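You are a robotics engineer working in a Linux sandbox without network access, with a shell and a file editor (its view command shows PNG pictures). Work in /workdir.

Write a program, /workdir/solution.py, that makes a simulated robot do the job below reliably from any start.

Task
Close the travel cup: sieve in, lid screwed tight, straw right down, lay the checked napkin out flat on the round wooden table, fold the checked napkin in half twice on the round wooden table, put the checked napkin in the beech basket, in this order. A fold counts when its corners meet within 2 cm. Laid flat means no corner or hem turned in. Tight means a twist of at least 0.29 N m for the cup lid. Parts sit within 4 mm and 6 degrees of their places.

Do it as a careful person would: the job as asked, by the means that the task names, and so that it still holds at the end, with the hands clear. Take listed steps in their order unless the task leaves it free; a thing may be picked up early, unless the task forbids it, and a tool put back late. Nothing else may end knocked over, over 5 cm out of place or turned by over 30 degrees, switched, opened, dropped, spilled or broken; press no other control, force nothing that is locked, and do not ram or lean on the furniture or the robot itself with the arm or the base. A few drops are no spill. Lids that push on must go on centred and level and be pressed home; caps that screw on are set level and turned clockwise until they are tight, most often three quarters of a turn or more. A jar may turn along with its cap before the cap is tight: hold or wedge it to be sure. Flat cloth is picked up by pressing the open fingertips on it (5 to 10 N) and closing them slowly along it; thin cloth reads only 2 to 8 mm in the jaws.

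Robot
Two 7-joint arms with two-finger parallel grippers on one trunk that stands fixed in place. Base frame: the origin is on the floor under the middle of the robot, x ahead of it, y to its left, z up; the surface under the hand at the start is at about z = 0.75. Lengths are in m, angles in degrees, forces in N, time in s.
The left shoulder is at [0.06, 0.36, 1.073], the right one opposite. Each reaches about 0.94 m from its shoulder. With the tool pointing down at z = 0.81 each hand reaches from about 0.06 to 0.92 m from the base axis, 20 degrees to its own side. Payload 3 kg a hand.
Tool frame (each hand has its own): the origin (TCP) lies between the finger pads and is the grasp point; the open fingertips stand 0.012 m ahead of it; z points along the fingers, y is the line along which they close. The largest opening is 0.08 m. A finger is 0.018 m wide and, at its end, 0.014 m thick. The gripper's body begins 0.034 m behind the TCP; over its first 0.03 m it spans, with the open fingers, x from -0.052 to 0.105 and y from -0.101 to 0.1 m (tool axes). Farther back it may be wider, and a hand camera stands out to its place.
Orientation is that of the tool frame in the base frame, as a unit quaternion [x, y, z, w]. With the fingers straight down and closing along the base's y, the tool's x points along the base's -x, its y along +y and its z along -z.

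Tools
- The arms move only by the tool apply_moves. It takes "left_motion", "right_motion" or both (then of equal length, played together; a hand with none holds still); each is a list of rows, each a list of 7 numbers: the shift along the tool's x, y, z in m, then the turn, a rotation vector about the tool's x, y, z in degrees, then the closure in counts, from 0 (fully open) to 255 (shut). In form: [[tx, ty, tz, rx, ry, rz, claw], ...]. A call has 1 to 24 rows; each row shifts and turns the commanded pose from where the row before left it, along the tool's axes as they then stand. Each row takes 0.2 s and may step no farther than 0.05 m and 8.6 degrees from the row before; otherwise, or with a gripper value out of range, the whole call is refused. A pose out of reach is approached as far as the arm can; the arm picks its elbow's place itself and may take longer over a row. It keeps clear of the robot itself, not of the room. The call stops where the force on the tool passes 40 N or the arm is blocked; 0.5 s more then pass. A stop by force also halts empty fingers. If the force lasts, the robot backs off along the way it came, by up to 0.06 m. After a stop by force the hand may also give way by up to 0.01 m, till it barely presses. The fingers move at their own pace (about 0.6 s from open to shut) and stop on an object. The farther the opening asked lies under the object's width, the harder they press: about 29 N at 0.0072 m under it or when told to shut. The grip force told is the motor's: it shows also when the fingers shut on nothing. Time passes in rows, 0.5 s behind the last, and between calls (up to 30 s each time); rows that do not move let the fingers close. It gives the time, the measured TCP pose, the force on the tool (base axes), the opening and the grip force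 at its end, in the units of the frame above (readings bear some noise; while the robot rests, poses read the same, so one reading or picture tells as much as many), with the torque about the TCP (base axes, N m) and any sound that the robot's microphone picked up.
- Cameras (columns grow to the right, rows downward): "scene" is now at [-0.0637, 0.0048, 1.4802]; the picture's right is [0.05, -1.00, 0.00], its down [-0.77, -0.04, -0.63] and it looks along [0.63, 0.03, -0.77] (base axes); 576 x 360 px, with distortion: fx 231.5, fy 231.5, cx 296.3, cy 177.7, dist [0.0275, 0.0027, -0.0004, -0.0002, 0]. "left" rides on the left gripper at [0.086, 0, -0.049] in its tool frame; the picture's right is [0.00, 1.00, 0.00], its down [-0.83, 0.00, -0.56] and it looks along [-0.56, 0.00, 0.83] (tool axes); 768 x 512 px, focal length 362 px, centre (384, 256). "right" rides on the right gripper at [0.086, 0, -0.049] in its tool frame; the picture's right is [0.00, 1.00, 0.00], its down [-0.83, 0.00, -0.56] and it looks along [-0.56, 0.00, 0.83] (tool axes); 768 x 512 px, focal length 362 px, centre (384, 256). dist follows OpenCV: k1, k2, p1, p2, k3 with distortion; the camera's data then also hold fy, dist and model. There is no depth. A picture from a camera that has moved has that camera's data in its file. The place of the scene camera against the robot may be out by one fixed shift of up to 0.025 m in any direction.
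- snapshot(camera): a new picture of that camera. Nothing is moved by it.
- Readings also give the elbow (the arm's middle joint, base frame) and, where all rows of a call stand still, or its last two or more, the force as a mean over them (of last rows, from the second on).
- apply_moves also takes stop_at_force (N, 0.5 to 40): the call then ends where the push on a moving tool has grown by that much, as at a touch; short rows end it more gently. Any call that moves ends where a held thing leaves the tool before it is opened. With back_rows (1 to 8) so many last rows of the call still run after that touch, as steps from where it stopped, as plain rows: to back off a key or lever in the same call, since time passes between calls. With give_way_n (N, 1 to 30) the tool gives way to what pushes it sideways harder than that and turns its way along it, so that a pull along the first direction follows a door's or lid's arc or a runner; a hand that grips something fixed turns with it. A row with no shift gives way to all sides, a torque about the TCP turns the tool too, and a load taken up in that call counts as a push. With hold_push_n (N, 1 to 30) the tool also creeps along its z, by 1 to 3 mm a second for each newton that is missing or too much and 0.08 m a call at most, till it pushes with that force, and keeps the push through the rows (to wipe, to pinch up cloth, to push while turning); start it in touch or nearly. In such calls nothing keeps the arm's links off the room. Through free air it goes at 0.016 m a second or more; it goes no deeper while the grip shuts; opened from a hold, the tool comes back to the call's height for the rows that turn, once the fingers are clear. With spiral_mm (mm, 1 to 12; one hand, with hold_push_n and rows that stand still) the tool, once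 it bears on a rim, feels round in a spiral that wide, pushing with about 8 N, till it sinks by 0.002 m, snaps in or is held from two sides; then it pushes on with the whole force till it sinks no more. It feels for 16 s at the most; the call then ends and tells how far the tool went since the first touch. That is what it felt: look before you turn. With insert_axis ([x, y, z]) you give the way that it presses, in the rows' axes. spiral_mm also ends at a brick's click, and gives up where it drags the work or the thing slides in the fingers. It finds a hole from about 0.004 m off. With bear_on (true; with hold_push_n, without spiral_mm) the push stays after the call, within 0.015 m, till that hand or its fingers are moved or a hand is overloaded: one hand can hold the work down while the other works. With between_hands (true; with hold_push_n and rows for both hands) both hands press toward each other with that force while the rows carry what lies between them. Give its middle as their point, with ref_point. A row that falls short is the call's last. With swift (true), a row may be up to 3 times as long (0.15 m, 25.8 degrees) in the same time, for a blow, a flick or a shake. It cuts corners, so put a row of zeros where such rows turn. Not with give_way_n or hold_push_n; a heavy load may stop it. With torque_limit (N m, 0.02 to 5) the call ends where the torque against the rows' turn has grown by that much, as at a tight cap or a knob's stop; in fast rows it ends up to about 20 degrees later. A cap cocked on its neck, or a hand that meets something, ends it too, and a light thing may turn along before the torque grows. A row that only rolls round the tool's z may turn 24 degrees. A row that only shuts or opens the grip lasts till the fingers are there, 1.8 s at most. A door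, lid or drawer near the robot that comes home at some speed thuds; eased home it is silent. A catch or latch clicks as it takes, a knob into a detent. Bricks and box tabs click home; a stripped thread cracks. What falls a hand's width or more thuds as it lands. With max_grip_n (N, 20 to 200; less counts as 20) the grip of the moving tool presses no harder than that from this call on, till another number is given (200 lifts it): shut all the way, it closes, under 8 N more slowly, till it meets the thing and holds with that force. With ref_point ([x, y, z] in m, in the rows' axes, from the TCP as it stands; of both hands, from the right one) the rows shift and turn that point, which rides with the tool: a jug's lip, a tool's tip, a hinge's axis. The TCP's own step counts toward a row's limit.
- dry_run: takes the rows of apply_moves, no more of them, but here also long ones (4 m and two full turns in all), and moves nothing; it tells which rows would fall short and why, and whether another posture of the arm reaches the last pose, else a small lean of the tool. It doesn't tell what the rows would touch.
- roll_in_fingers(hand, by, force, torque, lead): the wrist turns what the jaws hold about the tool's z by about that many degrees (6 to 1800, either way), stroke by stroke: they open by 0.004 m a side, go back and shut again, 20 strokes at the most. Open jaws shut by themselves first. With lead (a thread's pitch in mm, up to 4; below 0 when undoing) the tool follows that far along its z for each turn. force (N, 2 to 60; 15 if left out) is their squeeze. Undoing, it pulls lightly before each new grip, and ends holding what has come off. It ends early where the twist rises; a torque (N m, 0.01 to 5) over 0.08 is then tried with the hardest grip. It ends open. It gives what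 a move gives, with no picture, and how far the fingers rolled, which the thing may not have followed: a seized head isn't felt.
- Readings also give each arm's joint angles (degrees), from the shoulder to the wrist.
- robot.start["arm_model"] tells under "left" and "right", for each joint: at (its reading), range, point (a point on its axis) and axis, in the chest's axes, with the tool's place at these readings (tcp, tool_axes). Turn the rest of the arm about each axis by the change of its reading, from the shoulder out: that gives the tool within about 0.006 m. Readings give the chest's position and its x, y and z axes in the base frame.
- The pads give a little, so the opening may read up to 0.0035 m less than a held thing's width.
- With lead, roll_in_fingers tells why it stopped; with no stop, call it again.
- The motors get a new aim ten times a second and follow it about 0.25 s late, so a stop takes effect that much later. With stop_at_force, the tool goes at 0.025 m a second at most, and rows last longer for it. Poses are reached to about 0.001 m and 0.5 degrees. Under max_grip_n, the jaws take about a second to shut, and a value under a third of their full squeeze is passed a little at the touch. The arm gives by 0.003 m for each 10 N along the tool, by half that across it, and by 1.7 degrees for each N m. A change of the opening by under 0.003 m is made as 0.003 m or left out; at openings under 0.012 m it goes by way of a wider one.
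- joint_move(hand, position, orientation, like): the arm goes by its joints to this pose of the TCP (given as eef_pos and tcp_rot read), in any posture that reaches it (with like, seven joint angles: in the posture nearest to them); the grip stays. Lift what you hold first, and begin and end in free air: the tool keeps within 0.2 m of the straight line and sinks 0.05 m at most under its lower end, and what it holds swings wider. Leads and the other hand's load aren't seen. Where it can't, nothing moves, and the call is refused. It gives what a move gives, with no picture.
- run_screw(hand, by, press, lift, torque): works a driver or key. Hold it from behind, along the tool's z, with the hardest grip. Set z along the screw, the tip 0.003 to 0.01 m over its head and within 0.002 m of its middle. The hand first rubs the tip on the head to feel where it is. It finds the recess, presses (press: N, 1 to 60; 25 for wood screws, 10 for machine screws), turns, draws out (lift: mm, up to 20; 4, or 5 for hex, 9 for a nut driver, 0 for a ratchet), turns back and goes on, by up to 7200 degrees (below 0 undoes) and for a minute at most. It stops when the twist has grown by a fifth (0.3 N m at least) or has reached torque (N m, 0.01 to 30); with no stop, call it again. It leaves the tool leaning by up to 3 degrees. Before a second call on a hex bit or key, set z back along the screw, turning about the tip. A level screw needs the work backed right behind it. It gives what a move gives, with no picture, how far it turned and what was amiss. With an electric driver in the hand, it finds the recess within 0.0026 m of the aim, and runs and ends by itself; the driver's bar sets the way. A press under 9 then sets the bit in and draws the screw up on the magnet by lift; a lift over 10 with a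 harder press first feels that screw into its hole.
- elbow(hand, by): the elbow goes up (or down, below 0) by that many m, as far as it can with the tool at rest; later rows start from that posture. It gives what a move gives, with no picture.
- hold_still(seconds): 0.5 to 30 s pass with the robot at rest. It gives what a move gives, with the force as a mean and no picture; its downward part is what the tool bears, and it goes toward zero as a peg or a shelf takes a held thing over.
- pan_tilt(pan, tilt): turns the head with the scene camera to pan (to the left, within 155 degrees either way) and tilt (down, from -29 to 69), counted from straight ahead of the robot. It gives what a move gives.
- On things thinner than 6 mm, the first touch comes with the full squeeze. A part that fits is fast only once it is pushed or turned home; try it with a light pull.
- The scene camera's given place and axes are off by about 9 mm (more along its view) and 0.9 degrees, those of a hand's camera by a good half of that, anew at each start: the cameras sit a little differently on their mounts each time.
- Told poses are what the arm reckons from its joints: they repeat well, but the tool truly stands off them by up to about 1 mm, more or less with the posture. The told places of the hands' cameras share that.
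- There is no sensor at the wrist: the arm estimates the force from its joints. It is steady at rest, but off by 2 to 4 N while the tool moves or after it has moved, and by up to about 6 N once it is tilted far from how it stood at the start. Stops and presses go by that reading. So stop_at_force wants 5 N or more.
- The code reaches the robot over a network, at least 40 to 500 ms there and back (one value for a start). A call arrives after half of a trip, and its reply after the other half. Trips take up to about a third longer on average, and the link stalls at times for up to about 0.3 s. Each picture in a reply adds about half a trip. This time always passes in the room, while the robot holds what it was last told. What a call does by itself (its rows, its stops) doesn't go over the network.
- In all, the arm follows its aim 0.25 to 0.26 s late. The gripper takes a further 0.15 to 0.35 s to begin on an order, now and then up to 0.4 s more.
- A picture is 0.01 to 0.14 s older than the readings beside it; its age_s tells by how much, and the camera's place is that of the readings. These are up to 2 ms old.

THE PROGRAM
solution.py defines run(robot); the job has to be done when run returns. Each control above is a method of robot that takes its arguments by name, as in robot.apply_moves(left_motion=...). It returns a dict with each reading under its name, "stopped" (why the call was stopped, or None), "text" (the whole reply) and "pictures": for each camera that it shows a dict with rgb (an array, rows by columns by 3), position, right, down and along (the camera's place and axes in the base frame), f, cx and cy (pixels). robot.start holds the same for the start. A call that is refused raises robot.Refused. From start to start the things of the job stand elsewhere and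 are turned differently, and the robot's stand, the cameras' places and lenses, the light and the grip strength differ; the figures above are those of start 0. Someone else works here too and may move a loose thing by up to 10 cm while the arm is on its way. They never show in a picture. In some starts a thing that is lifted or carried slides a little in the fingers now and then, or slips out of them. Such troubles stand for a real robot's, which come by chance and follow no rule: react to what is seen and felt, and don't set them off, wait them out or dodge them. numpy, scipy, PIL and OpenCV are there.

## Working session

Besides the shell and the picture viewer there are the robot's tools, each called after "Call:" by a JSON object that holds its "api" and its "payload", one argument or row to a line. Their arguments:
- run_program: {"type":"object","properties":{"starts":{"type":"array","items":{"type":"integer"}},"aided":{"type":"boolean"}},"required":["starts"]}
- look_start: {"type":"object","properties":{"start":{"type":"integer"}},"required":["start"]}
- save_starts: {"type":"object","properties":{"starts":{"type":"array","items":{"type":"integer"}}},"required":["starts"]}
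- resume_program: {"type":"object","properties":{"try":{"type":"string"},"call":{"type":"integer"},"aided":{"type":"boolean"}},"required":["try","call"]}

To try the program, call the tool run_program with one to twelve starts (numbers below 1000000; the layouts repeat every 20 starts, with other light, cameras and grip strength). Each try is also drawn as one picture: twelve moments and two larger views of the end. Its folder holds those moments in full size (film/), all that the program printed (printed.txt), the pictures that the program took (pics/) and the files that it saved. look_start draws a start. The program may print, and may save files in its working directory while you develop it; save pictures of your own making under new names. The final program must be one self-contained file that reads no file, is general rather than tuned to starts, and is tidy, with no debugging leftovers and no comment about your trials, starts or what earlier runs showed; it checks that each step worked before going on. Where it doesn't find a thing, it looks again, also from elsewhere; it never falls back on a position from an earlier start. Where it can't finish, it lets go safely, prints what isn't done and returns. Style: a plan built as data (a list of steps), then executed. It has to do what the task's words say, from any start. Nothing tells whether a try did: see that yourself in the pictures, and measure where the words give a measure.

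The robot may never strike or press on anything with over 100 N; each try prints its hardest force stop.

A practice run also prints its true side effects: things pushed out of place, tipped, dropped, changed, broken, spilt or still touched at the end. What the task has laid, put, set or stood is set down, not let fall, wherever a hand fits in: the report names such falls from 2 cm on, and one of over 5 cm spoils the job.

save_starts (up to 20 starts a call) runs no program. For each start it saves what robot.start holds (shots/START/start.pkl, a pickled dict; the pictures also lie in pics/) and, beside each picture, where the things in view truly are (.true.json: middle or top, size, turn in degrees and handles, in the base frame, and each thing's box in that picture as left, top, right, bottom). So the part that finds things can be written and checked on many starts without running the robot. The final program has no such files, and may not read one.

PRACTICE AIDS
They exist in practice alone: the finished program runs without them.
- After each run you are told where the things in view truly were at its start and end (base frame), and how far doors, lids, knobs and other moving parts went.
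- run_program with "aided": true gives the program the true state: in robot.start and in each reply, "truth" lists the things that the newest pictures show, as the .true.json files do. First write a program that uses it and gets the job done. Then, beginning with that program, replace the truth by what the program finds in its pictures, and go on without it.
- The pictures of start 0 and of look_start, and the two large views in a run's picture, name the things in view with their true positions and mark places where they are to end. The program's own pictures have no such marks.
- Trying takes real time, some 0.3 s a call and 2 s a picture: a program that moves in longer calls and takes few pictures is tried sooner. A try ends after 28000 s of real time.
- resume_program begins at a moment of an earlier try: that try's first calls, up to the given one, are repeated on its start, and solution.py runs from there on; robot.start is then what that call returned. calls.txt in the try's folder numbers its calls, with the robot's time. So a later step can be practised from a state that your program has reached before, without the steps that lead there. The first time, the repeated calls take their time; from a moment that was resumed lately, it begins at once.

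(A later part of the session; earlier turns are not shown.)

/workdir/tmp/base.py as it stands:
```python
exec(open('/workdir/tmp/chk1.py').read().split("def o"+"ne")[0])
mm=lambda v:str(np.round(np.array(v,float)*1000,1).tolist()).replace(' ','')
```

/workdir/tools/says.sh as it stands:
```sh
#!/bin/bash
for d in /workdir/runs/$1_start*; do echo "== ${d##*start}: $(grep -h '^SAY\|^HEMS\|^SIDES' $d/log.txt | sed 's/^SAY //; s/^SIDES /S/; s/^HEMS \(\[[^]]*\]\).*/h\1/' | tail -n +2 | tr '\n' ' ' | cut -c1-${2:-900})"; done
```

Call:
{"api": "run_program", "payload": {
  "starts": [300,301,302,303,304,305,307,308,310,312,315,317],
  "aided": true
}}

```text
start 300: the program ran to its end; ended at 599 s after 297 calls; force stops 1, the hardest at 40 N; side effects: none; picture: runs/047_start300/film.png
truly, at the start (base frame, m): travel cup middle [0.611, -0.141, 0.814], turned -90.0 degrees; pip sieve middle [0.708, -0.143, 0.773], turned -90.0 degrees; drinking straw middle [0.711, -0.056, 0.849], turned -90.0 degrees; cup lid middle [0.611, -0.054, 0.774], turned -90.0 degrees; checked napkin middle [0.548, -0.379, 0.767], its own corners [[0.65, -0.32, 0.752], [0.642, -0.41, 0.751], [0.563, -0.534, 0.751], [0.457, -0.339, 0.752]], 32% lying open; round wooden table top [0.833, -0.381, 0.75], turned -90.0 degrees; beech basket inside top [0.651, -0.656, 0.755], turned -90.0 degrees; cup tray middle [0.656, -0.101, 0.772], turned -90.0 degrees
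truly, at the end (base frame, m): travel cup middle [0.609, -0.14, 0.814], turned -86.0 degrees; drinking straw middle [0.609, -0.14, 0.853], turned -90.0 degrees; cup lid middle [0.609, -0.14, 0.883], turned 16.0 degrees; checked napkin middle [0.429, -0.352, 0.757], its own corners [[0.48, -0.42, 0.752], [0.48, -0.415, 0.753], [0.467, -0.424, 0.754], [0.477, -0.416, 0.751]], 14% lying open; round wooden table top [0.833, -0.381, 0.75], turned -90.0 degrees; beech basket inside top [0.651, -0.656, 0.755], turned -90.0 degrees; cup tray middle [0.656, -0.101, 0.772], turned -90.0 degrees; beech basket middle [0.651, -0.656, 0.77], turned -90.0 degrees

start 301: the program ran to its end; ended at 591 s after 306 calls; force stops 0; side effects: none; picture: runs/047_start301/film.png
truly, at the start (base frame, m): travel cup middle [0.661, -0.041, 0.814], turned -90.0 degrees; pip sieve middle [0.758, -0.043, 0.773], turned -90.0 degrees; drinking straw middle [0.761, 0.044, 0.849], turned -90.0 degrees; cup lid middle [0.661, 0.046, 0.774], turned -90.0 degrees; checked napkin middle [0.598, -0.279, 0.767], its own corners [[0.7, -0.22, 0.752], [0.692, -0.31, 0.751], [0.613, -0.434, 0.751], [0.507, -0.239, 0.752]], 32% lying open; round wooden table top [0.883, -0.281, 0.75], turned -90.0 degrees; beech basket inside top [0.701, -0.556, 0.755], turned -90.0 degrees; cup tray middle [0.706, -0.001, 0.772], turned -90.0 degrees
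truly, at the end (base frame, m): travel cup middle [0.667, -0.031, 0.814], turned -97.0 degrees; drinking straw middle [0.667, -0.03, 0.853], turned -90.0 degrees; cup lid middle [0.667, -0.031, 0.883], turned 2.0 degrees; checked napkin middle [0.688, -0.561, 0.757], its own corners [[0.615, -0.647, 0.757], [0.618, -0.641, 0.767], [0.616, -0.637, 0.765], [0.617, -0.643, 0.756]], 26% lying open; round wooden table top [0.883, -0.281, 0.75], turned -90.0 degrees; beech basket inside top [0.701, -0.556, 0.755], turned -90.0 degrees; beech basket middle [0.701, -0.556, 0.77], turned -90.0 degrees; cup tray middle [0.706, -0.001, 0.772], turned -90.0 degrees

start 302: the program ran to its end; ended at 647 s after 287 calls; force stops 3, the hardest at 40 N; side effects: none; picture: runs/047_start302/film.png
truly, at the start (base frame, m): travel cup middle [0.611, -0.141, 0.814], turned -90.0 degrees; pip sieve middle [0.708, -0.143, 0.773], turned -90.0 degrees; drinking straw middle [0.711, -0.056, 0.849], turned -90.0 degrees; cup lid middle [0.611, -0.054, 0.774], turned -90.0 degrees; checked napkin middle [0.548, -0.379, 0.767], its own corners [[0.65, -0.32, 0.752], [0.642, -0.41, 0.751], [0.563, -0.534, 0.751], [0.457, -0.339, 0.752]], 32% lying open; round wooden table top [0.833, -0.381, 0.75], turned -90.0 degrees; beech basket inside top [0.651, -0.656, 0.755], turned -90.0 degrees; cup tray middle [0.656, -0.101, 0.772], turned -90.0 degrees
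truly, at the end (base frame, m): travel cup middle [0.569, -0.117, 0.814], turned -87.0 degrees; drinking straw middle [0.568, -0.117, 0.853], turned -90.0 degrees; cup lid middle [0.569, -0.117, 0.883], turned 10.0 degrees; checked napkin middle [0.637, -0.661, 0.757], its own corners [[0.565, -0.745, 0.756], [0.567, -0.744, 0.757], [0.566, -0.737, 0.758], [0.568, -0.744, 0.756]], 26% lying open; round wooden table top [0.833, -0.381, 0.75], turned -90.0 degrees; beech basket inside top [0.651, -0.656, 0.755], turned -90.0 degrees; beech basket middle [0.651, -0.656, 0.77], turned -90.0 degrees; cup tray middle [0.64, -0.101, 0.772], turned -91.0 degrees

start 303: the program ran to its end; ended at 624 s after 310 calls; force stops 2, the hardest at 40 N; side effects: none; picture: runs/047_start303/film.png
truly, at the start (base frame, m): travel cup middle [0.611, -0.141, 0.814], turned -90.0 degrees; pip sieve middle [0.708, -0.143, 0.773], turned -90.0 degrees; drinking straw middle [0.711, -0.056, 0.849], turned -90.0 degrees; cup lid middle [0.611, -0.054, 0.774], turned -90.0 degrees; checked napkin middle [0.548, -0.379, 0.767], its own corners [[0.65, -0.32, 0.752], [0.642, -0.41, 0.751], [0.563, -0.534, 0.751], [0.457, -0.339, 0.752]], 32% lying open; round wooden table top [0.833, -0.381, 0.75], turned -90.0 degrees; beech basket inside top [0.651, -0.656, 0.755], turned -90.0 degrees; cup tray middle [0.656, -0.101, 0.772], turned -90.0 degrees
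truly, at the end (base frame, m): travel cup middle [0.611, -0.129, 0.814], turned -88.0 degrees; drinking straw middle [0.611, -0.128, 0.853], turned -90.0 degrees; cup lid middle [0.611, -0.129, 0.883], turned 7.0 degrees; checked napkin middle [0.639, -0.663, 0.757], its own corners [[0.562, -0.744, 0.758], [0.569, -0.74, 0.77], [0.569, -0.735, 0.769], [0.568, -0.743, 0.757]], 26% lying open; round wooden table top [0.833, -0.381, 0.75], turned -90.0 degrees; beech basket inside top [0.651, -0.656, 0.755], turned -90.0 degrees; beech basket middle [0.651, -0.656, 0.77], turned -90.0 degrees; cup tray middle [0.656, -0.101, 0.772], turned -90.0 degrees

start 304: the program ran to its end; ended at 616 s after 278 calls; force stops 1, the hardest at 40 N; side effects: none; picture: runs/047_start304/film.png
truly, at the start (base frame, m): travel cup middle [0.611, -0.091, 0.814], turned -90.0 degrees; pip sieve middle [0.708, -0.093, 0.773], turned -90.0 degrees; drinking straw middle [0.711, -0.006, 0.849], turned -90.0 degrees; cup lid middle [0.611, -0.004, 0.774], turned -90.0 degrees; checked napkin middle [0.548, -0.329, 0.767], its own corners [[0.65, -0.27, 0.752], [0.642, -0.36, 0.751], [0.563, -0.484, 0.751], [0.457, -0.289, 0.752]], 32% lying open; round wooden table top [0.833, -0.331, 0.75], turned -90.0 degrees; beech basket inside top [0.651, -0.606, 0.755], turned -90.0 degrees; cup tray middle [0.656, -0.051, 0.772], turned -90.0 degrees
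truly, at the end (base frame, m): travel cup middle [0.612, -0.091, 0.814], turned -91.0 degrees; drinking straw middle [0.611, -0.091, 0.853], turned -90.0 degrees; cup lid middle [0.612, -0.091, 0.883], turned 7.0 degrees; checked napkin middle [0.639, -0.613, 0.757], its own corners [[0.567, -0.698, 0.756], [0.566, -0.693, 0.757], [0.567, -0.689, 0.758], [0.571, -0.697, 0.756]], 26% lying open; round wooden table top [0.833, -0.331, 0.75], turned -90.0 degrees; beech basket inside top [0.651, -0.606, 0.755], turned -90.0 degrees; beech basket middle [0.651, -0.606, 0.77], turned -90.0 degrees; cup tray middle [0.656, -0.051, 0.772], turned -90.0 degrees

start 305: the program ran to its end; ended at 674 s after 326 calls; force stops 5, the hardest at 40 N; side effects: none; picture: runs/047_start305/film.png
truly, at the start (base frame, m): travel cup middle [0.661, -0.191, 0.814], turned -90.0 degrees; pip sieve middle [0.758, -0.193, 0.773], turned -90.0 degrees; drinking straw middle [0.761, -0.106, 0.849], turned -90.0 degrees; cup lid middle [0.661, -0.104, 0.774], turned -90.0 degrees; checked napkin middle [0.598, -0.429, 0.767], its own corners [[0.7, -0.37, 0.752], [0.692, -0.46, 0.751], [0.613, -0.584, 0.751], [0.507, -0.389, 0.752]], 32% lying open; round wooden table top [0.883, -0.431, 0.75], turned -90.0 degrees; beech basket inside top [0.701, -0.706, 0.755], turned -90.0 degrees; cup tray middle [0.706, -0.151, 0.772], turned -90.0 degrees
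truly, at the end (base frame, m): travel cup middle [0.66, -0.193, 0.814], turned -92.0 degrees; drinking straw middle [0.659, -0.193, 0.853], turned -90.0 degrees; cup lid middle [0.66, -0.193, 0.883], turned -2.0 degrees; checked napkin middle [0.393, -0.302, 0.623], its own corners [[0.424, -0.355, 0.448], [0.333, -0.384, 0.712], [0.399, -0.224, 0.647], [0.439, -0.288, 0.469]], 13% lying open; round wooden table top [0.883, -0.431, 0.75], turned -90.0 degrees; beech basket inside top [0.701, -0.713, 0.755], turned -90.0 degrees; cup tray middle [0.706, -0.151, 0.772], turned -90.0 degrees

start 307: the program ran to its end; ended at 694 s after 372 calls; force stops 0; side effects: none; picture: runs/047_start307/film.png
truly, at the start (base frame, m): travel cup middle [0.661, -0.041, 0.814], turned -90.0 degrees; pip sieve middle [0.758, -0.043, 0.773], turned -90.0 degrees; drinking straw middle [0.761, 0.044, 0.849], turned -90.0 degrees; cup lid middle [0.661, 0.046, 0.774], turned -90.0 degrees; checked napkin middle [0.598, -0.279, 0.767], its own corners [[0.7, -0.22, 0.752], [0.692, -0.31, 0.751], [0.613, -0.434, 0.751], [0.507, -0.239, 0.752]], 32% lying open; round wooden table top [0.883, -0.281, 0.75], turned -90.0 degrees; beech basket inside top [0.701, -0.556, 0.755], turned -90.0 degrees; cup tray middle [0.706, -0.001, 0.772], turned -90.0 degrees
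truly, at the end (base frame, m): travel cup middle [0.661, -0.039, 0.814], turned -91.0 degrees; drinking straw middle [0.66, -0.039, 0.853], turned -90.0 degrees; cup lid middle [0.661, -0.039, 0.883], turned -6.0 degrees; checked napkin middle [0.692, -0.563, 0.757], its own corners [[0.609, -0.638, 0.756], [0.619, -0.638, 0.764], [0.622, -0.631, 0.764], [0.613, -0.635, 0.756]], 26% lying open; round wooden table top [0.883, -0.281, 0.75], turned -90.0 degrees; beech basket inside top [0.701, -0.556, 0.755], turned -90.0 degrees; beech basket middle [0.701, -0.556, 0.77], turned -90.0 degrees; cup tray middle [0.706, -0.001, 0.772], turned -90.0 degrees

start 308: the program ran to its end; ended at 636 s after 273 calls; force stops 2, the hardest at 40 N; side effects: none; picture: runs/047_start308/film.png
truly, at the start (base frame, m): travel cup middle [0.611, -0.141, 0.814], turned -90.0 degrees; pip sieve middle [0.708, -0.143, 0.773], turned -90.0 degrees; drinking straw middle [0.711, -0.056, 0.849], turned -90.0 degrees; cup lid middle [0.611, -0.054, 0.774], turned -90.0 degrees; checked napkin middle [0.548, -0.379, 0.767], its own corners [[0.65, -0.32, 0.752], [0.642, -0.41, 0.751], [0.563, -0.534, 0.751], [0.457, -0.339, 0.752]], 32% lying open; round wooden table top [0.833, -0.381, 0.75], turned -90.0 degrees; beech basket inside top [0.651, -0.656, 0.755], turned -90.0 degrees
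truly, at the end (base frame, m): travel cup middle [0.612, -0.141, 0.814], turned -90.0 degrees; drinking straw middle [0.611, -0.142, 0.853], turned -90.0 degrees; cup lid middle [0.612, -0.141, 0.883], turned 13.0 degrees; checked napkin middle [0.637, -0.658, 0.757], its own corners [[0.568, -0.744, 0.756], [0.569, -0.74, 0.758], [0.569, -0.736, 0.759], [0.57, -0.742, 0.756]], 26% lying open; round wooden table top [0.833, -0.381, 0.75], turned -90.0 degrees; beech basket inside top [0.651, -0.656, 0.755], turned -90.0 degrees; beech basket middle [0.651, -0.656, 0.77], turned -90.0 degrees; cup tray middle [0.656, -0.101, 0.772], turned -90.0 degrees

start 310: the program ran to its end; ended at 622 s after 319 calls; force stops 1, the hardest at 40 N; side effects: none; picture: runs/047_start310/film.png
truly, at the start (base frame, m): travel cup middle [0.511, -0.041, 0.814], turned -90.0 degrees; pip sieve middle [0.608, -0.043, 0.773], turned -90.0 degrees; drinking straw middle [0.611, 0.044, 0.849], turned -90.0 degrees; cup lid middle [0.511, 0.046, 0.774], turned -90.0 degrees; checked napkin middle [0.448, -0.279, 0.767], its own corners [[0.55, -0.22, 0.752], [0.542, -0.31, 0.751], [0.463, -0.434, 0.751], [0.357, -0.239, 0.752]], 32% lying open; round wooden table top [0.733, -0.281, 0.75], turned -90.0 degrees; beech basket inside top [0.551, -0.556, 0.755], turned -90.0 degrees; cup tray middle [0.556, -0.001, 0.772], turned -90.0 degrees
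truly, at the end (base frame, m): travel cup middle [0.51, -0.04, 0.814], turned -91.0 degrees; drinking straw middle [0.51, -0.039, 0.853], turned -90.0 degrees; cup lid middle [0.51, -0.04, 0.883], turned -5.0 degrees; checked napkin middle [0.552, -0.54, 0.764], its own corners [[0.455, -0.631, 0.756], [0.467, -0.635, 0.757], [0.465, -0.628, 0.758], [0.553, -0.44, 0.751]], 32% lying open; round wooden table top [0.733, -0.281, 0.75], turned -90.0 degrees; beech basket inside top [0.551, -0.556, 0.755], turned -90.0 degrees; beech basket middle [0.551, -0.556, 0.77], turned -90.0 degrees; cup tray middle [0.556, -0.001, 0.772], turned -90.0 degrees

start 312: the program ran to its end; ended at 615 s after 316 calls; force stops 0; side effects: none; picture: runs/047_start312/film.png
truly, at the start (base frame, m): travel cup middle [0.661, -0.091, 0.814], turned -90.0 degrees; pip sieve middle [0.758, -0.093, 0.773], turned -90.0 degrees; drinking straw middle [0.761, -0.006, 0.849], turned -90.0 degrees; cup lid middle [0.661, -0.004, 0.774], turned -90.0 degrees; checked napkin middle [0.598, -0.329, 0.767], its own corners [[0.7, -0.27, 0.752], [0.692, -0.36, 0.751], [0.613, -0.484, 0.751], [0.507, -0.289, 0.752]], 32% lying open; round wooden table top [0.883, -0.331, 0.75], turned -90.0 degrees; beech basket inside top [0.701, -0.606, 0.755], turned -90.0 degrees
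truly, at the end (base frame, m): travel cup middle [0.66, -0.089, 0.814], turned -92.0 degrees; drinking straw middle [0.659, -0.089, 0.853], turned -90.0 degrees; cup lid middle [0.66, -0.089, 0.883], turned -2.0 degrees; checked napkin middle [0.691, -0.614, 0.757], its own corners [[0.613, -0.691, 0.757], [0.61, -0.69, 0.757], [0.616, -0.686, 0.759], [0.616, -0.686, 0.756]], 25% lying open; round wooden table top [0.883, -0.331, 0.75], turned -90.0 degrees; beech basket inside top [0.701, -0.606, 0.755], turned -90.0 degrees; beech basket middle [0.701, -0.606, 0.77], turned -90.0 degrees; cup tray middle [0.706, -0.051, 0.772], turned -90.0 degrees

start 315: the program ran to its end; ended at 640 s after 319 calls; force stops 0; side effects: none; picture: runs/047_start315/film.png
truly, at the start (base frame, m): travel cup middle [0.711, -0.141, 0.814], turned -90.0 degrees; pip sieve middle [0.808, -0.143, 0.773], turned -90.0 degrees; drinking straw middle [0.811, -0.056, 0.849], turned -90.0 degrees; cup lid middle [0.711, -0.054, 0.774], turned -90.0 degrees; checked napkin middle [0.648, -0.379, 0.767], its own corners [[0.75, -0.32, 0.752], [0.742, -0.41, 0.751], [0.663, -0.534, 0.751], [0.557, -0.339, 0.752]], 32% lying open; round wooden table top [0.933, -0.381, 0.75], turned -90.0 degrees; beech basket inside top [0.751, -0.656, 0.755], turned -90.0 degrees; cup tray middle [0.756, -0.101, 0.772], turned -90.0 degrees
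truly, at the end (base frame, m): travel cup middle [0.711, -0.141, 0.814], turned -91.0 degrees; drinking straw middle [0.711, -0.14, 0.853], turned -89.0 degrees; cup lid middle [0.711, -0.141, 0.883], turned -3.0 degrees; checked napkin middle [0.739, -0.662, 0.757], its own corners [[0.665, -0.741, 0.756], [0.665, -0.741, 0.758], [0.668, -0.738, 0.759], [0.666, -0.74, 0.756]], 26% lying open; round wooden table top [0.933, -0.381, 0.75], turned -90.0 degrees; beech basket inside top [0.751, -0.656, 0.755], turned -90.0 degrees; beech basket middle [0.751, -0.656, 0.77], turned -90.0 degrees; cup tray middle [0.756, -0.101, 0.772], turned -90.0 degrees

start 317: the program ran to its end; ended at 599 s after 321 calls; force stops 0; side effects: none; picture: runs/047_start317/film.png
truly, at the start (base frame, m): travel cup middle [0.661, -0.091, 0.814], turned -90.0 degrees; pip sieve middle [0.758, -0.093, 0.773], turned -90.0 degrees; drinking straw middle [0.761, -0.006, 0.849], turned -90.0 degrees; cup lid middle [0.661, -0.004, 0.774], turned -90.0 degrees; checked napkin middle [0.598, -0.329, 0.767], its own corners [[0.7, -0.27, 0.752], [0.692, -0.36, 0.751], [0.613, -0.484, 0.751], [0.507, -0.289, 0.752]], 32% lying open; round wooden table top [0.883, -0.331, 0.75], turned -90.0 degrees; beech basket inside top [0.701, -0.606, 0.755], turned -90.0 degrees; cup tray middle [0.706, -0.051, 0.772], turned -90.0 degrees
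truly, at the end (base frame, m): travel cup middle [0.66, -0.093, 0.814], turned -92.0 degrees; drinking straw middle [0.659, -0.093, 0.853], turned -90.0 degrees; cup lid middle [0.66, -0.093, 0.883], turned -3.0 degrees; checked napkin middle [0.69, -0.612, 0.757], its own corners [[0.617, -0.695, 0.757], [0.617, -0.689, 0.758], [0.62, -0.686, 0.759], [0.619, -0.693, 0.756]], 26% lying open; round wooden table top [0.883, -0.331, 0.75], turned -90.0 degrees; beech basket inside top [0.701, -0.606, 0.755], turned -90.0 degrees; beech basket middle [0.701, -0.606, 0.77], turned -90.0 degrees; cup tray middle [0.706, -0.051, 0.772], turned -90.0 degrees
```

```bash
cd /workdir; tools/says.sh 047 1200
```

```text
== 300: Could not put the sieve in: the sieve has moved twist 0.5 FLAT 1.0 [563,-365] F1 [[-7,-4],[-4,-7]] h[0,1] h[1,7] h[0,1] h[0,7] F1 [[-7,-4],[-4,-7]] S[170,340,169,335] 50 l [69] r [67] d [100,-8] flap,stag [67,0] psi 0.7 Could not fold the napkin twice: the napkin is not in view h[-3,-1] h[-4,10] F1 [[-2,6],[-24,8]] S[170,167,172,169] 20 l [71] r [51] Could not fold the napkin twice: the napkin is not in view h[-4,8] h[-6,16] F1 [[-3,4],[-14,-9]] S[181,88,171,83] 11 h[-4,5] h[-6,16] h[-5,10] h[-6,13] h[-5,10] h[-6,13] F1 [[-3,4],[-13,-9]] S[183,90,170,88] 11 Could not match the corners of the napkin's first fold: it does not look right h[-5,10] h[-6,13] h[-5,10] h[-6,13] F1 [[-3,4],[-13,-9]] S[184,90,170,88] 11 Could not match the corners of the napkin's first fold: it does not look right undone 5 t 599 
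== 301: Could not put the sieve in: the sieve does not go onto the cup twist 0.5 FLAT 0.98 [558,-365] F1 [[-11,-11],[-6,-8]] h[1,-4] h[-1,8] h[1,-4] h[-1,8] F1 [[-11,-11],[-6,-8]] S[170,340,169,336] 50 l [66] r [51] d [107,23] flap,stag [50,-20] psi 6.0 d [50,-12] F2 13 [8,-8,0],[5,-5,11],[0,-5,9] 0.762 [627,-386] h[8,4] h[8,4] F2 13 [8,-8,0],[5,-5,11],[0,-5,9] 0.762 [627,-386] S[168,170,169,170] 25 IN 13 [-2,-4,1],[1,2,11],[-1,6,9] 0.767 [567,-743] h[9,3] h[9,3] IN 13 [-2,-4,1],[1,2,11],[-1,6,9] 0.767 [567,-743] S[165,166,169,167] 25 undone 0 t 591 
== 302: twist 0.66 FLAT 0.97 [556,-369] F1 [[-7,-5],[-7,-9]] h[0,1] h[0,6] h[1,1] h[0,6] F1 [[-7,-5],[-7,-9]] S[170,332,170,338] 50 l [69] r [67] d [100,-9] flap,stag [66,0] psi 0.5 d [66,-13] F2 8 [3,-7,1],[4,-6,1],[-1,-5,2] 0.761 [586,-423] h[8,3] h[8,3] F2 8 [3,-7,1],[4,-6,1],[-1,-5,2] 0.761 [586,-423] S[169,171,170,171] 25 IN 8 [-3,-1,0],[-1,0,1],[-2,7,2] 0.767 [568,-744] h[8,1] h[8,1] IN 8 [-3,-1,0],[-1,0,1],[-2,7,2] 0.767 [568,-744] S[163,167,170,168] 25 undone 0 t 647 
== 303: twist 0.5 FLAT 0.96 [559,-369] F1 [[-9,-6],[-3,-7]] h[1,2] h[2,8] h[1,1] h[2,8] F1 [[-9,-6],[-3,-7]] S[171,342,169,335] 50 l [61] r [51] d [99,-6] flap,stag [50,-8] psi 0.6 d [50,-13] F2 10 [2,-8,0],[4,-3,8],[-1,-4,7] 0.76 [606,-421] h[9,3] h[9,4] F2 10 [2,-8,0],[4,-3,8],[-1,-4,7] 0.76 [606,-421] S[167,172,170,170] 25 IN 16 [-6,-1,1],[1,3,13],[1,8,12] 0.77 [568,-743] h[8,7] h[9,7] IN 16 [-6,-1,1],[1,3,13],[1,8,12] 0.77 [568,-743] S[176,165,170,175] 25 undone 0 t 624 
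== 304: twist 0.55 FLAT 0.98 [559,-366] F1 [[-7,-4],[-3,-8]] h[0,1] h[3,9] h[0,0] h[2,9] F1 [[-7,-4],[-3,-8]] S[170,341,169,332] 50 l [65] r [67] d [98,-16] flap,stag [67,0] psi -1.1 d [67,-15] F2 7 [2,-6,0],[0,-7,1],[-3,-6,2] 0.761 [592,-430] h[7,2] h[7,3] F2 7 [2,-6,0],[0,-7,1],[-3,-6,2] 0.761 [592,-430] S[169,169,169,170] 25 IN 9 [-4,-1,0],[-5,4,1],[-4,8,2] 0.769 [571,-747] h[10,1] h[10,1] IN 9 [-4,-1,0],[-5,4,1],[-4,8,2] 0.769 [571,-747] S[163,166,168,167] 25 undone 0 t 616 
== 305: twist 0.53 FLAT 0.94 [515,-360] Could not lay the napkin out flat: it does not look right Could not lay the napkin out flat: the cloth has slipped out of the jaws Could not lay the napkin out flat: the cloth has slipped out of the jaws Could not lay the napkin out flat: the napkin has no straight sides Could not lay the napkin out flat: no corner of the napkin lies open Could not lay the napkin out flat: no corner of the napkin lies open undone 7 t 674 
== 307: twist 0.71 FLAT 0.9 [564,-368] Could not lay the napkin out flat: it does not look right FLAT 0.94 [545,-362] F1 [[-8,-4],[-8,-2]] h[2,-1] h[3,4] h[2,-1] h[3,3] F1 [[-8,-4],[-8,-2]] S[173,338,169,333] 50 l [61] r [51] d [104,9] flap,stag [51,-11] psi 3.7 d [51,-12] F2 17 [4,-7,0],[5,1,3],[-1,8,5] 0.765 [589,-406] h[7,16] h[8,10] h[9,10] F2 11 [3,-6,0],[6,2,1],[-2,3,5] 0.764 [590,-412] S[169,177,171,173] 25 IN 17 [-4,-3,0],[6,-3,8],[9,4,8] 0.768 [563,-735] h[7,14] h[7,14] h[7,14] h[7,14] IN 17 [-4,-3,0],[6,-3,8],[9,4,8] 0.768 [563,-735] S[171,166,169,167] 25 undone 0 t 694 
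== 308: twist 0.5 FLAT 0.96 [558,-367] F1 [[-8,-5],[-2,-5]] h[1,1] h[2,6] h[1,1] h[2,6] F1 [[-8,-5],[-2,-5]] S[169,337,169,333] 50 l [65] r [66] d [99,-11] flap,stag [67,0] psi -0.1 d [67,-13] F2 9 [3,-6,0],[3,-8,1],[-1,-7,2] 0.762 [584,-425] h[6,3] h[6,3] F2 9 [3,-6,0],[3,-8,1],[-1,-7,2] 0.762 [584,-425] S[170,168,169,170] 25 IN 9 [-2,-2,0],[-1,2,2],[-1,6,3] 0.769 [570,-742] h[9,3] h[9,3] IN 9 [-2,-2,0],[-1,2,2],[-1,6,3] 0.769 [570,-742] S[162,165,170,168] 25 undone 0 t 635 
== 310: Could not put the sieve in: the sieve does not go onto the cup twist 0.59 FLAT 0.97 [554,-369] F1 [[-64,-23],[0,-5]] h[-4,1] h[2,7] h[-2,1] h[1,6] F1 [[-64,-23],[0,-5]] S[163,342,171,332] 50 l [69] r [59] d [93,-13] flap,stag [63,0] psi 0.2 d [70,-5] d [62,-19] F2 74 [50,-55,0],[54,-38,0],[55,-43,0] 0.766 [784,-381] h[3,10] h[3,10] F2 74 [50,-55,0],[54,-38,0],[55,-43,0] 0.766 [784,-381] S[170,172,171,175] 25 IN 215 [-98,-191,5],[-86,-195,6],[-88,-188,7] 0.806 [653,-540] Could not put the napkin in the basket: it does not look right h[5,9] F2 215 [-98,-191,5],[-86,-195,6],[-88,-188,7] 0.806 [653,-540] S[178,232,162,238] 30 h[5,9] h[5,9] F2 215 [-98,-191,5],[-86,-195,6],[-88,-188,7] 0.806 [653,-540] S[179,230,161,247] 30 Could not match the corners of the napkin's second fold: it does not look right h[5,9] h[4,9] F2 215 [-98,-191,5],[-86,-195,6],[-88,-188,7] 0.806 [653,-540] S[179,227,161,246] 30 Could not match the corners of the napkin's second fold: it does not look right undone 3 t 622 
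== 312: twist 0.78 FLAT 0.98 [558,-366] F1 [[-7,-8],[-4,-6]] h[1,0] h[-1,6] h[0,0] h[0,6] F1 [[-7,-8],[-4,-6]] S[171,339,168,332] 50 l [47] r [67] d [102,-6] flap,stag [66,20] psi 0.6 d [68,-12] F2 12 [6,-5,0],[7,-10,1],[7,-2,3] 0.767 [620,-415] h[5,8] h[5,8] F2 12 [6,-5,0],[7,-10,1],[7,-2,3] 0.767 [620,-415] S[171,172,170,171] 25 IN 7 [-3,-5,1],[-6,-4,1],[0,0,3] 0.77 [566,-736] h[5,8] h[5,8] IN 7 [-3,-5,1],[-6,-4,1],[0,0,3] 0.77 [566,-736] S[164,167,169,171] 25 undone 0 t 614 
== 315: twist 0.57 FLAT 0.98 [544,-369] F1 [[-4,-7],[-4,-10]] h[0,0] h[2,10] h[1,0] h[2,10] F1 [[-4,-7],[-4,-10]] S[171,343,168,333] 50 l [65] r [66] d [97,-12] flap,stag [65,0] psi -0.3 d [64,-15] F2 8 [4,-2,0],[5,-6,1],[3,-3,3] 0.765 [561,-379] h[6,4] h[6,4] F2 8 [4,-2,0],[5,-6,1],[3,-3,3] 0.765 [561,-379] S[170,175,170,171] 25 IN 5 [-1,-1,0],[-1,-1,2],[2,2,3] 0.766 [566,-740] h[4,5] h[2,5] IN 5 [-1,-1,0],[-1,-1,2],[2,2,3] 0.766 [566,-740] S[163,166,169,168] 25 undone 0 t 639 
== 317: Could not put the sieve in: a move was stopped: stopped in row 5 (right hand): the held thing left the tool twist 0.65 FLAT 0.97 [556,-369] F1 [[-7,-7],[-5,-8]] h[1,1] h[-1,8] h[1,1] h[-1,8] F1 [[-7,-7],[-5,-8]] S[170,342,170,335] 50 l [67] r [67] d [96,-9] flap,stag [67,0] psi 0.3 d [68,-13] F2 8 [5,-6,0],[2,-8,1],[0,-5,2] 0.761 [593,-419] h[7,4] h[7,4] F2 8 [5,-6,0],[2,-8,1],[0,-5,2] 0.761 [593,-419] S[171,171,169,170] 25 IN 10 [-2,-2,1],[-2,4,2],[1,7,3] 0.767 [569,-743] h[9,5] h[9,5] IN 10 [-2,-2,1],[-2,4,2],[1,7,3] 0.767 [569,-743] S[162,168,169,167] 25 undone 0 t 599 
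```

```bash
cd /workdir && cat tools/L.sh; cat tmp/top.py; grep -n 'STEP\|Failed' runs/047_start300/log.txt | head -40
```

```text
#!/bin/bash
# L.sh RUN start from to [width] [q]
grep -v '^  ' /workdir/runs/$1_start$2/log.txt | sed 's/<_run_code.*main//; s/<_run_code[<_a-z]*//' | awk -v a=$3 -v b=$4 '/^#/{n=substr($1,2)+0} n>=a&&n<=b' | if [ -n "$6" ]; then cat; else sed 's/ q\[[-0-9,]*\]//g'; fi | cut -c1-${5:-200}
"""top.py RUN cols size(m) start:call,... -> rectified top views (far is up) in tmp/m.png"""
exec(open('/workdir/tmp/base.py').read())
run,cols,size=sys.argv[1],int(sys.argv[2]),float(sys.argv[3]); N=int(1560/cols); ims=[]
for a in sys.argv[4:]:
    k,c=a.split(':'); d=f'/workdir/runs/{run}_start{k}' if '_' not in k else f'/workdir/runs/{k}'; S=snaps(d)
    try: M=pickle.load(open(sorted(glob.glob(d+'/state_flat*')+glob.glob(d+'/state_once*'))[0],'rb'))['scene']['mounts']
    except IndexError: M={h:np.zeros(6) for h in HANDS}
    for x in c.split(','):
        t,_,i=x.partition('@'); m=[s for s in S if (s['call']==int(x) if x.isdigit() else t in s['tag'])]
        for s in (m if not i else m[int(i):][:1]):
            v,J=view_of(s,M); nk=next((y for y in s['truth'] if 'napkin' in y['name']),None)
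            if nk is None: continue
            c0=np.array(nk['centre']); g=np.linspace(size/2,-size/2,N); P=np.stack([*np.meshgrid(c0[0]+g,c0[1]+g,indexing='ij'),np.full((N,N),.752)],-1)
            px=v.pixels(P).astype(np.float32); im=cv2.remap(cv2.imread(s['file']),px[...,0],px[...,1],cv2.INTER_CUBIC)
            for nm,p in zip('ABCD',T(s)):
                q=(int((c0[1]+size/2-p[1])/size*N),int((c0[0]+size/2-p[0])/size*N)); cv2.circle(im,q,2,(0,0,255),-1); cv2.putText(im,nm,(q[0]+3,q[1]+14),0,.5,(255,0,0),2)
            cv2.putText(im,f"{k} #{s['call']} {nk['lies_open']}",(4,16),0,.55,(0,255,255),2); ims.append(im)
while len(ims)%cols: ims.append(ims[0]*0)
cv2.imwrite('/workdir/tmp/m.png',np.vstack([np.hstack(ims[i:i+cols]) for i in range(0,len(ims),cols)]))
2:STEP find the things 0
33:STEP put the sieve in 30
49:    raise Failed(f"the {name} has moved")
50:<run_path>.Failed: the sieve has moved
54:STEP put the sieve in 35
94:STEP set the lid on 74
110:STEP screw the lid tight 89
159:STEP put the straw right down 136
182:STEP lay the napkin out flat 158
224:STEP fold the napkin once 198
247:STEP match the corners of the napkin's first fold 219
258:STEP fold the napkin twice 223
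297:    raise Failed("the napkin is not in view")
298:<run_path>.Failed: the napkin is not in view
311:STEP fold the napkin twice 254
343:    raise Failed("the napkin is not in view")
344:<run_path>.Failed: the napkin is not in view
357:STEP match the corners of the napkin's first fold 280
379:STEP match the corners of the napkin's first fold 292
```

```bash
cd /workdir && grep 'PIC\|STEP\|stopped' runs/047_start302/log.txt | cut -c1-220 | head -70
```

```text
STEP find the things 0
#1 PIC scene first_glance<survey<_run_code cup[611,-141,814] sieve[708,-143,773] straw[711,-56,849] lid[611,-54,774]
#4 PIC right calibrated_views<survey<_run_code cup[611,-141,814] sieve[708,-143,773] straw[711,-56,849] lid[611,-54,774]
#6 PIC right calibrated_views<survey<_run_code cup[611,-141,814] sieve[708,-143,773] straw[711,-56,849] lid[611,-54,774]
#8 PIC right calibrated_views<survey<_run_code cup[611,-141,814] sieve[708,-143,773] straw[711,-56,849] lid[611,-54,774]
#10 PIC right calibrated_views<survey<_run_code cup[611,-141,814] sieve[708,-143,773] straw[711,-56,849] lid[611,-54,774]
#12 PIC right calibrated_views<survey<_run_code cup[611,-141,814] sieve[708,-143,773] straw[711,-56,849] lid[611,-54,774]
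#14 PIC right calibrated_views<survey<_run_code cup[611,-141,814] sieve[708,-143,773] straw[711,-56,849] lid[611,-54,774]
#16 PIC right calibrated_views<survey<_run_code cup[611,-141,814] sieve[708,-143,773] straw[711,-56,849] lid[611,-54,774]
#18 PIC right calibrated_views<survey<_run_code cup[611,-141,814] sieve[708,-143,773] straw[711,-56,849] lid[611,-54,774]
#21 PIC left calibrated_views<survey<_run_code cup[611,-141,814] sieve[708,-143,773] straw[711,-56,849] lid[611,-54,774]
#23 PIC left calibrated_views<survey<_run_code cup[611,-141,814] sieve[708,-143,773] straw[711,-56,849] lid[611,-54,774]
#25 PIC left calibrated_views<survey<_run_code cup[611,-141,814] sieve[708,-143,773] straw[711,-56,849] lid[611,-54,774]
#27 PIC left calibrated_views<survey<_run_code cup[611,-141,814] sieve[708,-143,773] straw[711,-56,849] lid[611,-54,774]
#29 PIC left calibrated_views<survey<_run_code cup[611,-141,814] sieve[708,-143,773] straw[711,-56,849] lid[611,-54,774]
STEP put the sieve in 30
#32 PIC right hover<pick<seat cup[611,-141,814] sieve[708,-143,773] straw[711,-56,849] lid[611,-54,774]
#34 PIC right expect<pick<seat cup[611,-141,814] sieve[708,-143,773] straw[711,-56,849] lid[611,-54,774]
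#36 PIC right expect<pick<seat cup[611,-141,814] sieve[708,-143,773] straw[711,-56,849] lid[611,-54,774]
#40 PIC right seat<_run_code<_run_module_as_main cup[611,-141,814] sieve[565,-102,977] straw[711,-56,849] lid[611,-54,774]
#42 t94 lower<seat<_run_code r[613,-141,891] F[0,0,0] T-0.13 w0.0445 g19 q[5,23,17,118,-10,41,-111] stopped in row 5 (right hand): the force on the tool changed by as much as was asked
#45 PIC right is_seated<_run_code<_run_module_as_main cup[611,-141,814] sieve[612,-141,869] straw[711,-56,849] lid[611,-54,774]
STEP set the lid on 45
#47 PIC right hover<pick<seat cup[611,-141,814] sieve[612,-141,869] straw[711,-56,849] lid[611,-54,774]
#49 PIC right expect<pick<seat cup[611,-141,814] sieve[612,-141,869] straw[711,-56,849] lid[611,-54,774]
#51 PIC right expect<pick<seat cup[611,-141,814] sieve[612,-141,869] straw[711,-56,849] lid[611,-54,774]
#55 PIC right seat<_run_code<_run_module_as_main cup[611,-141,814] sieve[612,-141,869] straw[711,-56,849] lid[573,-96,995]
#57 t120 lower<seat<_run_code r[613,-140,899] F[0,-1,0] T-0.08 w0.0601 g38 q[4,22,18,117,-10,42,-101] stopped in row 4 (right hand): the force on the tool changed by as much as was asked
#59 PIC right seat<_run_code<_run_module_as_main cup[611,-141,814] sieve[612,-141,869] straw[711,-56,849] lid[574,-96,995]
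#61 t127 lower<seat<_run_code r[612,-140,891] F[2,0,-2] T0.04 w0.0601 g38 q[4,23,18,117,-11,41,-101] stopped in row 5 (right hand): the force on the tool changed by as much as was asked
#64 PIC right is_seated<_run_code<_run_module_as_main cup[612,-140,814] sieve[613,-139,869] straw[711,-56,849] lid[612,-140,886]
STEP screw the lid tight 64
#66 PIC right hover<hold_cup<screw_lid cup[612,-140,814] sieve[613,-139,869] straw[711,-56,849] lid[612,-140,886]
#70 PIC right expect<hold_cup<screw_lid cup[612,-140,814] sieve[613,-139,869] straw[711,-56,849] lid[612,-140,886]
#72 PIC right expect<hold_cup<screw_lid cup[612,-140,814] sieve[613,-139,869] straw[711,-56,849] lid[612,-140,886]
#74 PIC right expect<hold_cup<screw_lid cup[612,-140,814] sieve[613,-139,869] straw[711,-56,849] lid[612,-140,886]
#76 PIC right expect<hold_cup<screw_lid cup[612,-140,814] sieve[613,-139,869] straw[711,-56,849] lid[612,-140,886]
#78 PIC right hold_cup<screw_lid<_run_code cup[612,-138,814] sieve[613,-139,869] straw[711,-56,849] lid[612,-138,886]
#102 t214 screw_lid<_run_code<_run_module_as_main r[613,-138,889] F[1,1,0] T-0.28 w0.06 g38 q[-2,24,24,117,-14,42,-147] stopped in row 8 (right hand): the torque grew by the amount asked
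#112 PIC right is_lid_tight<_run_code<_run_module_as_main cup[569,-117,814] sieve[569,-117,869] straw[696,-57,849] lid[569,-117,883]
STEP put the straw right down 112
#114 PIC right hover<pick<insert_straw cup[569,-117,814] sieve[569,-117,869] straw[696,-57,849] lid[569,-117,883]
#116 PIC right hover<pick<insert_straw cup[569,-117,814] sieve[569,-117,869] straw[696,-57,849] lid[569,-117,883]
#118 PIC right expect<pick<insert_straw cup[569,-117,814] sieve[569,-117,869] straw[696,-57,849] lid[569,-117,883]
#124 PIC left straw_tip<aim_straw<insert_straw cup[569,-117,814] sieve[569,-117,869] straw[568,-116,1022] lid[569,-117,883]
#125 PIC right straw_tip<aim_straw<insert_straw cup[569,-117,814] sieve[569,-117,869] straw[568,-116,1022] lid[569,-117,883]
#127 PIC left straw_tip<aim_straw<insert_straw cup[569,-117,814] sieve[569,-117,869] straw[569,-116,1019] lid[569,-117,883]
#128 PIC right straw_tip<aim_straw<insert_straw cup[569,-117,814] sieve[569,-117,869] straw[569,-116,1019] lid[569,-117,883]
#130 PIC right expect<insert_straw<_run_code cup[569,-117,814] sieve[569,-117,869] straw[570,-116,986] lid[569,-117,883]
#131 t264 lower<insert_straw<_run_code r[570,-115,929] F[0,-2,0] T0.01 w0.0075 g19 q[11,14,15,123,-5,43,-60] stopped in row 15 (right hand): the force on the tool changed by as much as was asked
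#134 PIC right is_straw_down<_run_code<_run_module_as_main cup[569,-117,814] sieve[569,-118,869] straw[568,-117,853] lid[569,-117,883]
STEP lay the napkin out flat 136
#138 PIC right look<flatten<_run_code [[650,-320,752],[642,-410,751],[563,-534,751],[457,-339,752]] 0.32 0.801
#145 PIC right look<flatten<_run_code [[649,-325,751],[646,-406,751],[495,-532,751],[431,-233,752]] 0.43 0.803
#153 PIC right flatten<_run_code<_run_module_as_main [[649,-325,754],[647,-405,751],[494,-532,751],[459,-251,761]] 0.41 0.803
#169 PIC right look<flatten<_run_code [[707,-197,751],[702,-526,751],[377,-534,751],[378,-201,751]] 0.98 0.761
#176 PIC right look<is_flat<_run_code [[726,-203,751],[717,-533,751],[388,-535,751],[393,-204,751]] 0.97 0.758
STEP fold the napkin once 176
#179 t373 land<slide<draw_within_reach r[419,-367,764] F[0,-1,1] T-0.17 w0.08 g0 q[0,17,0,160,3,3,-3] stopped in row 4 (right hand): the force on the tool passed its limit at 40 N (the readings are from after the stop)
#183 PIC right look<draw_within_reach<fold_once [[684,-204,751],[676,-530,751],[347,-537,749],[353,-203,750]] 0.97 0.758
#185 PIC right look<draw_within_reach<fold_once [[684,-204,751],[676,-530,751],[347,-537,749],[353,-203,750]] 0.97 0.758
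#199 PIC right look<is_strip<_run_code [[542,-218,751],[538,-540,751],[531,-549,752],[535,-223,751]] 0.51 0.768
STEP match the corners of the napkin's first fold 199
#201 PIC right look<strip_hems<even_out [[542,-218,751],[538,-540,751],[531,-549,752],[535,-223,751]] 0.51 0.768
#203 PIC right look<strip_hems<strip_corners_meet [[542,-218,751],[538,-540,751],[531,-549,752],[535,-223,751]] 0.51 0.768
STEP fold the napkin twice 203
#212 PIC right look<fold_twice<_run_code [[764,-423,751],[433,-428,753],[428,-422,752],[759,-416,751]] 0.51 0.766
#222 PIC left gathered<gathered<carry_over [[590,-425,751],[322,-426,767],[322,-420,765],[588,-418,751]] 0.42 0.802
#223 PIC right gathered<gathered<carry_over [[590,-425,751],[322,-426,767],[322,-420,765],[588,-418,751]] 0.42 0.802
#225 PIC right see_far_corner<see<carry_over [[591,-425,751],[490,-427,790],[490,-420,787],[588,-418,751]] 0.26 0.824
```

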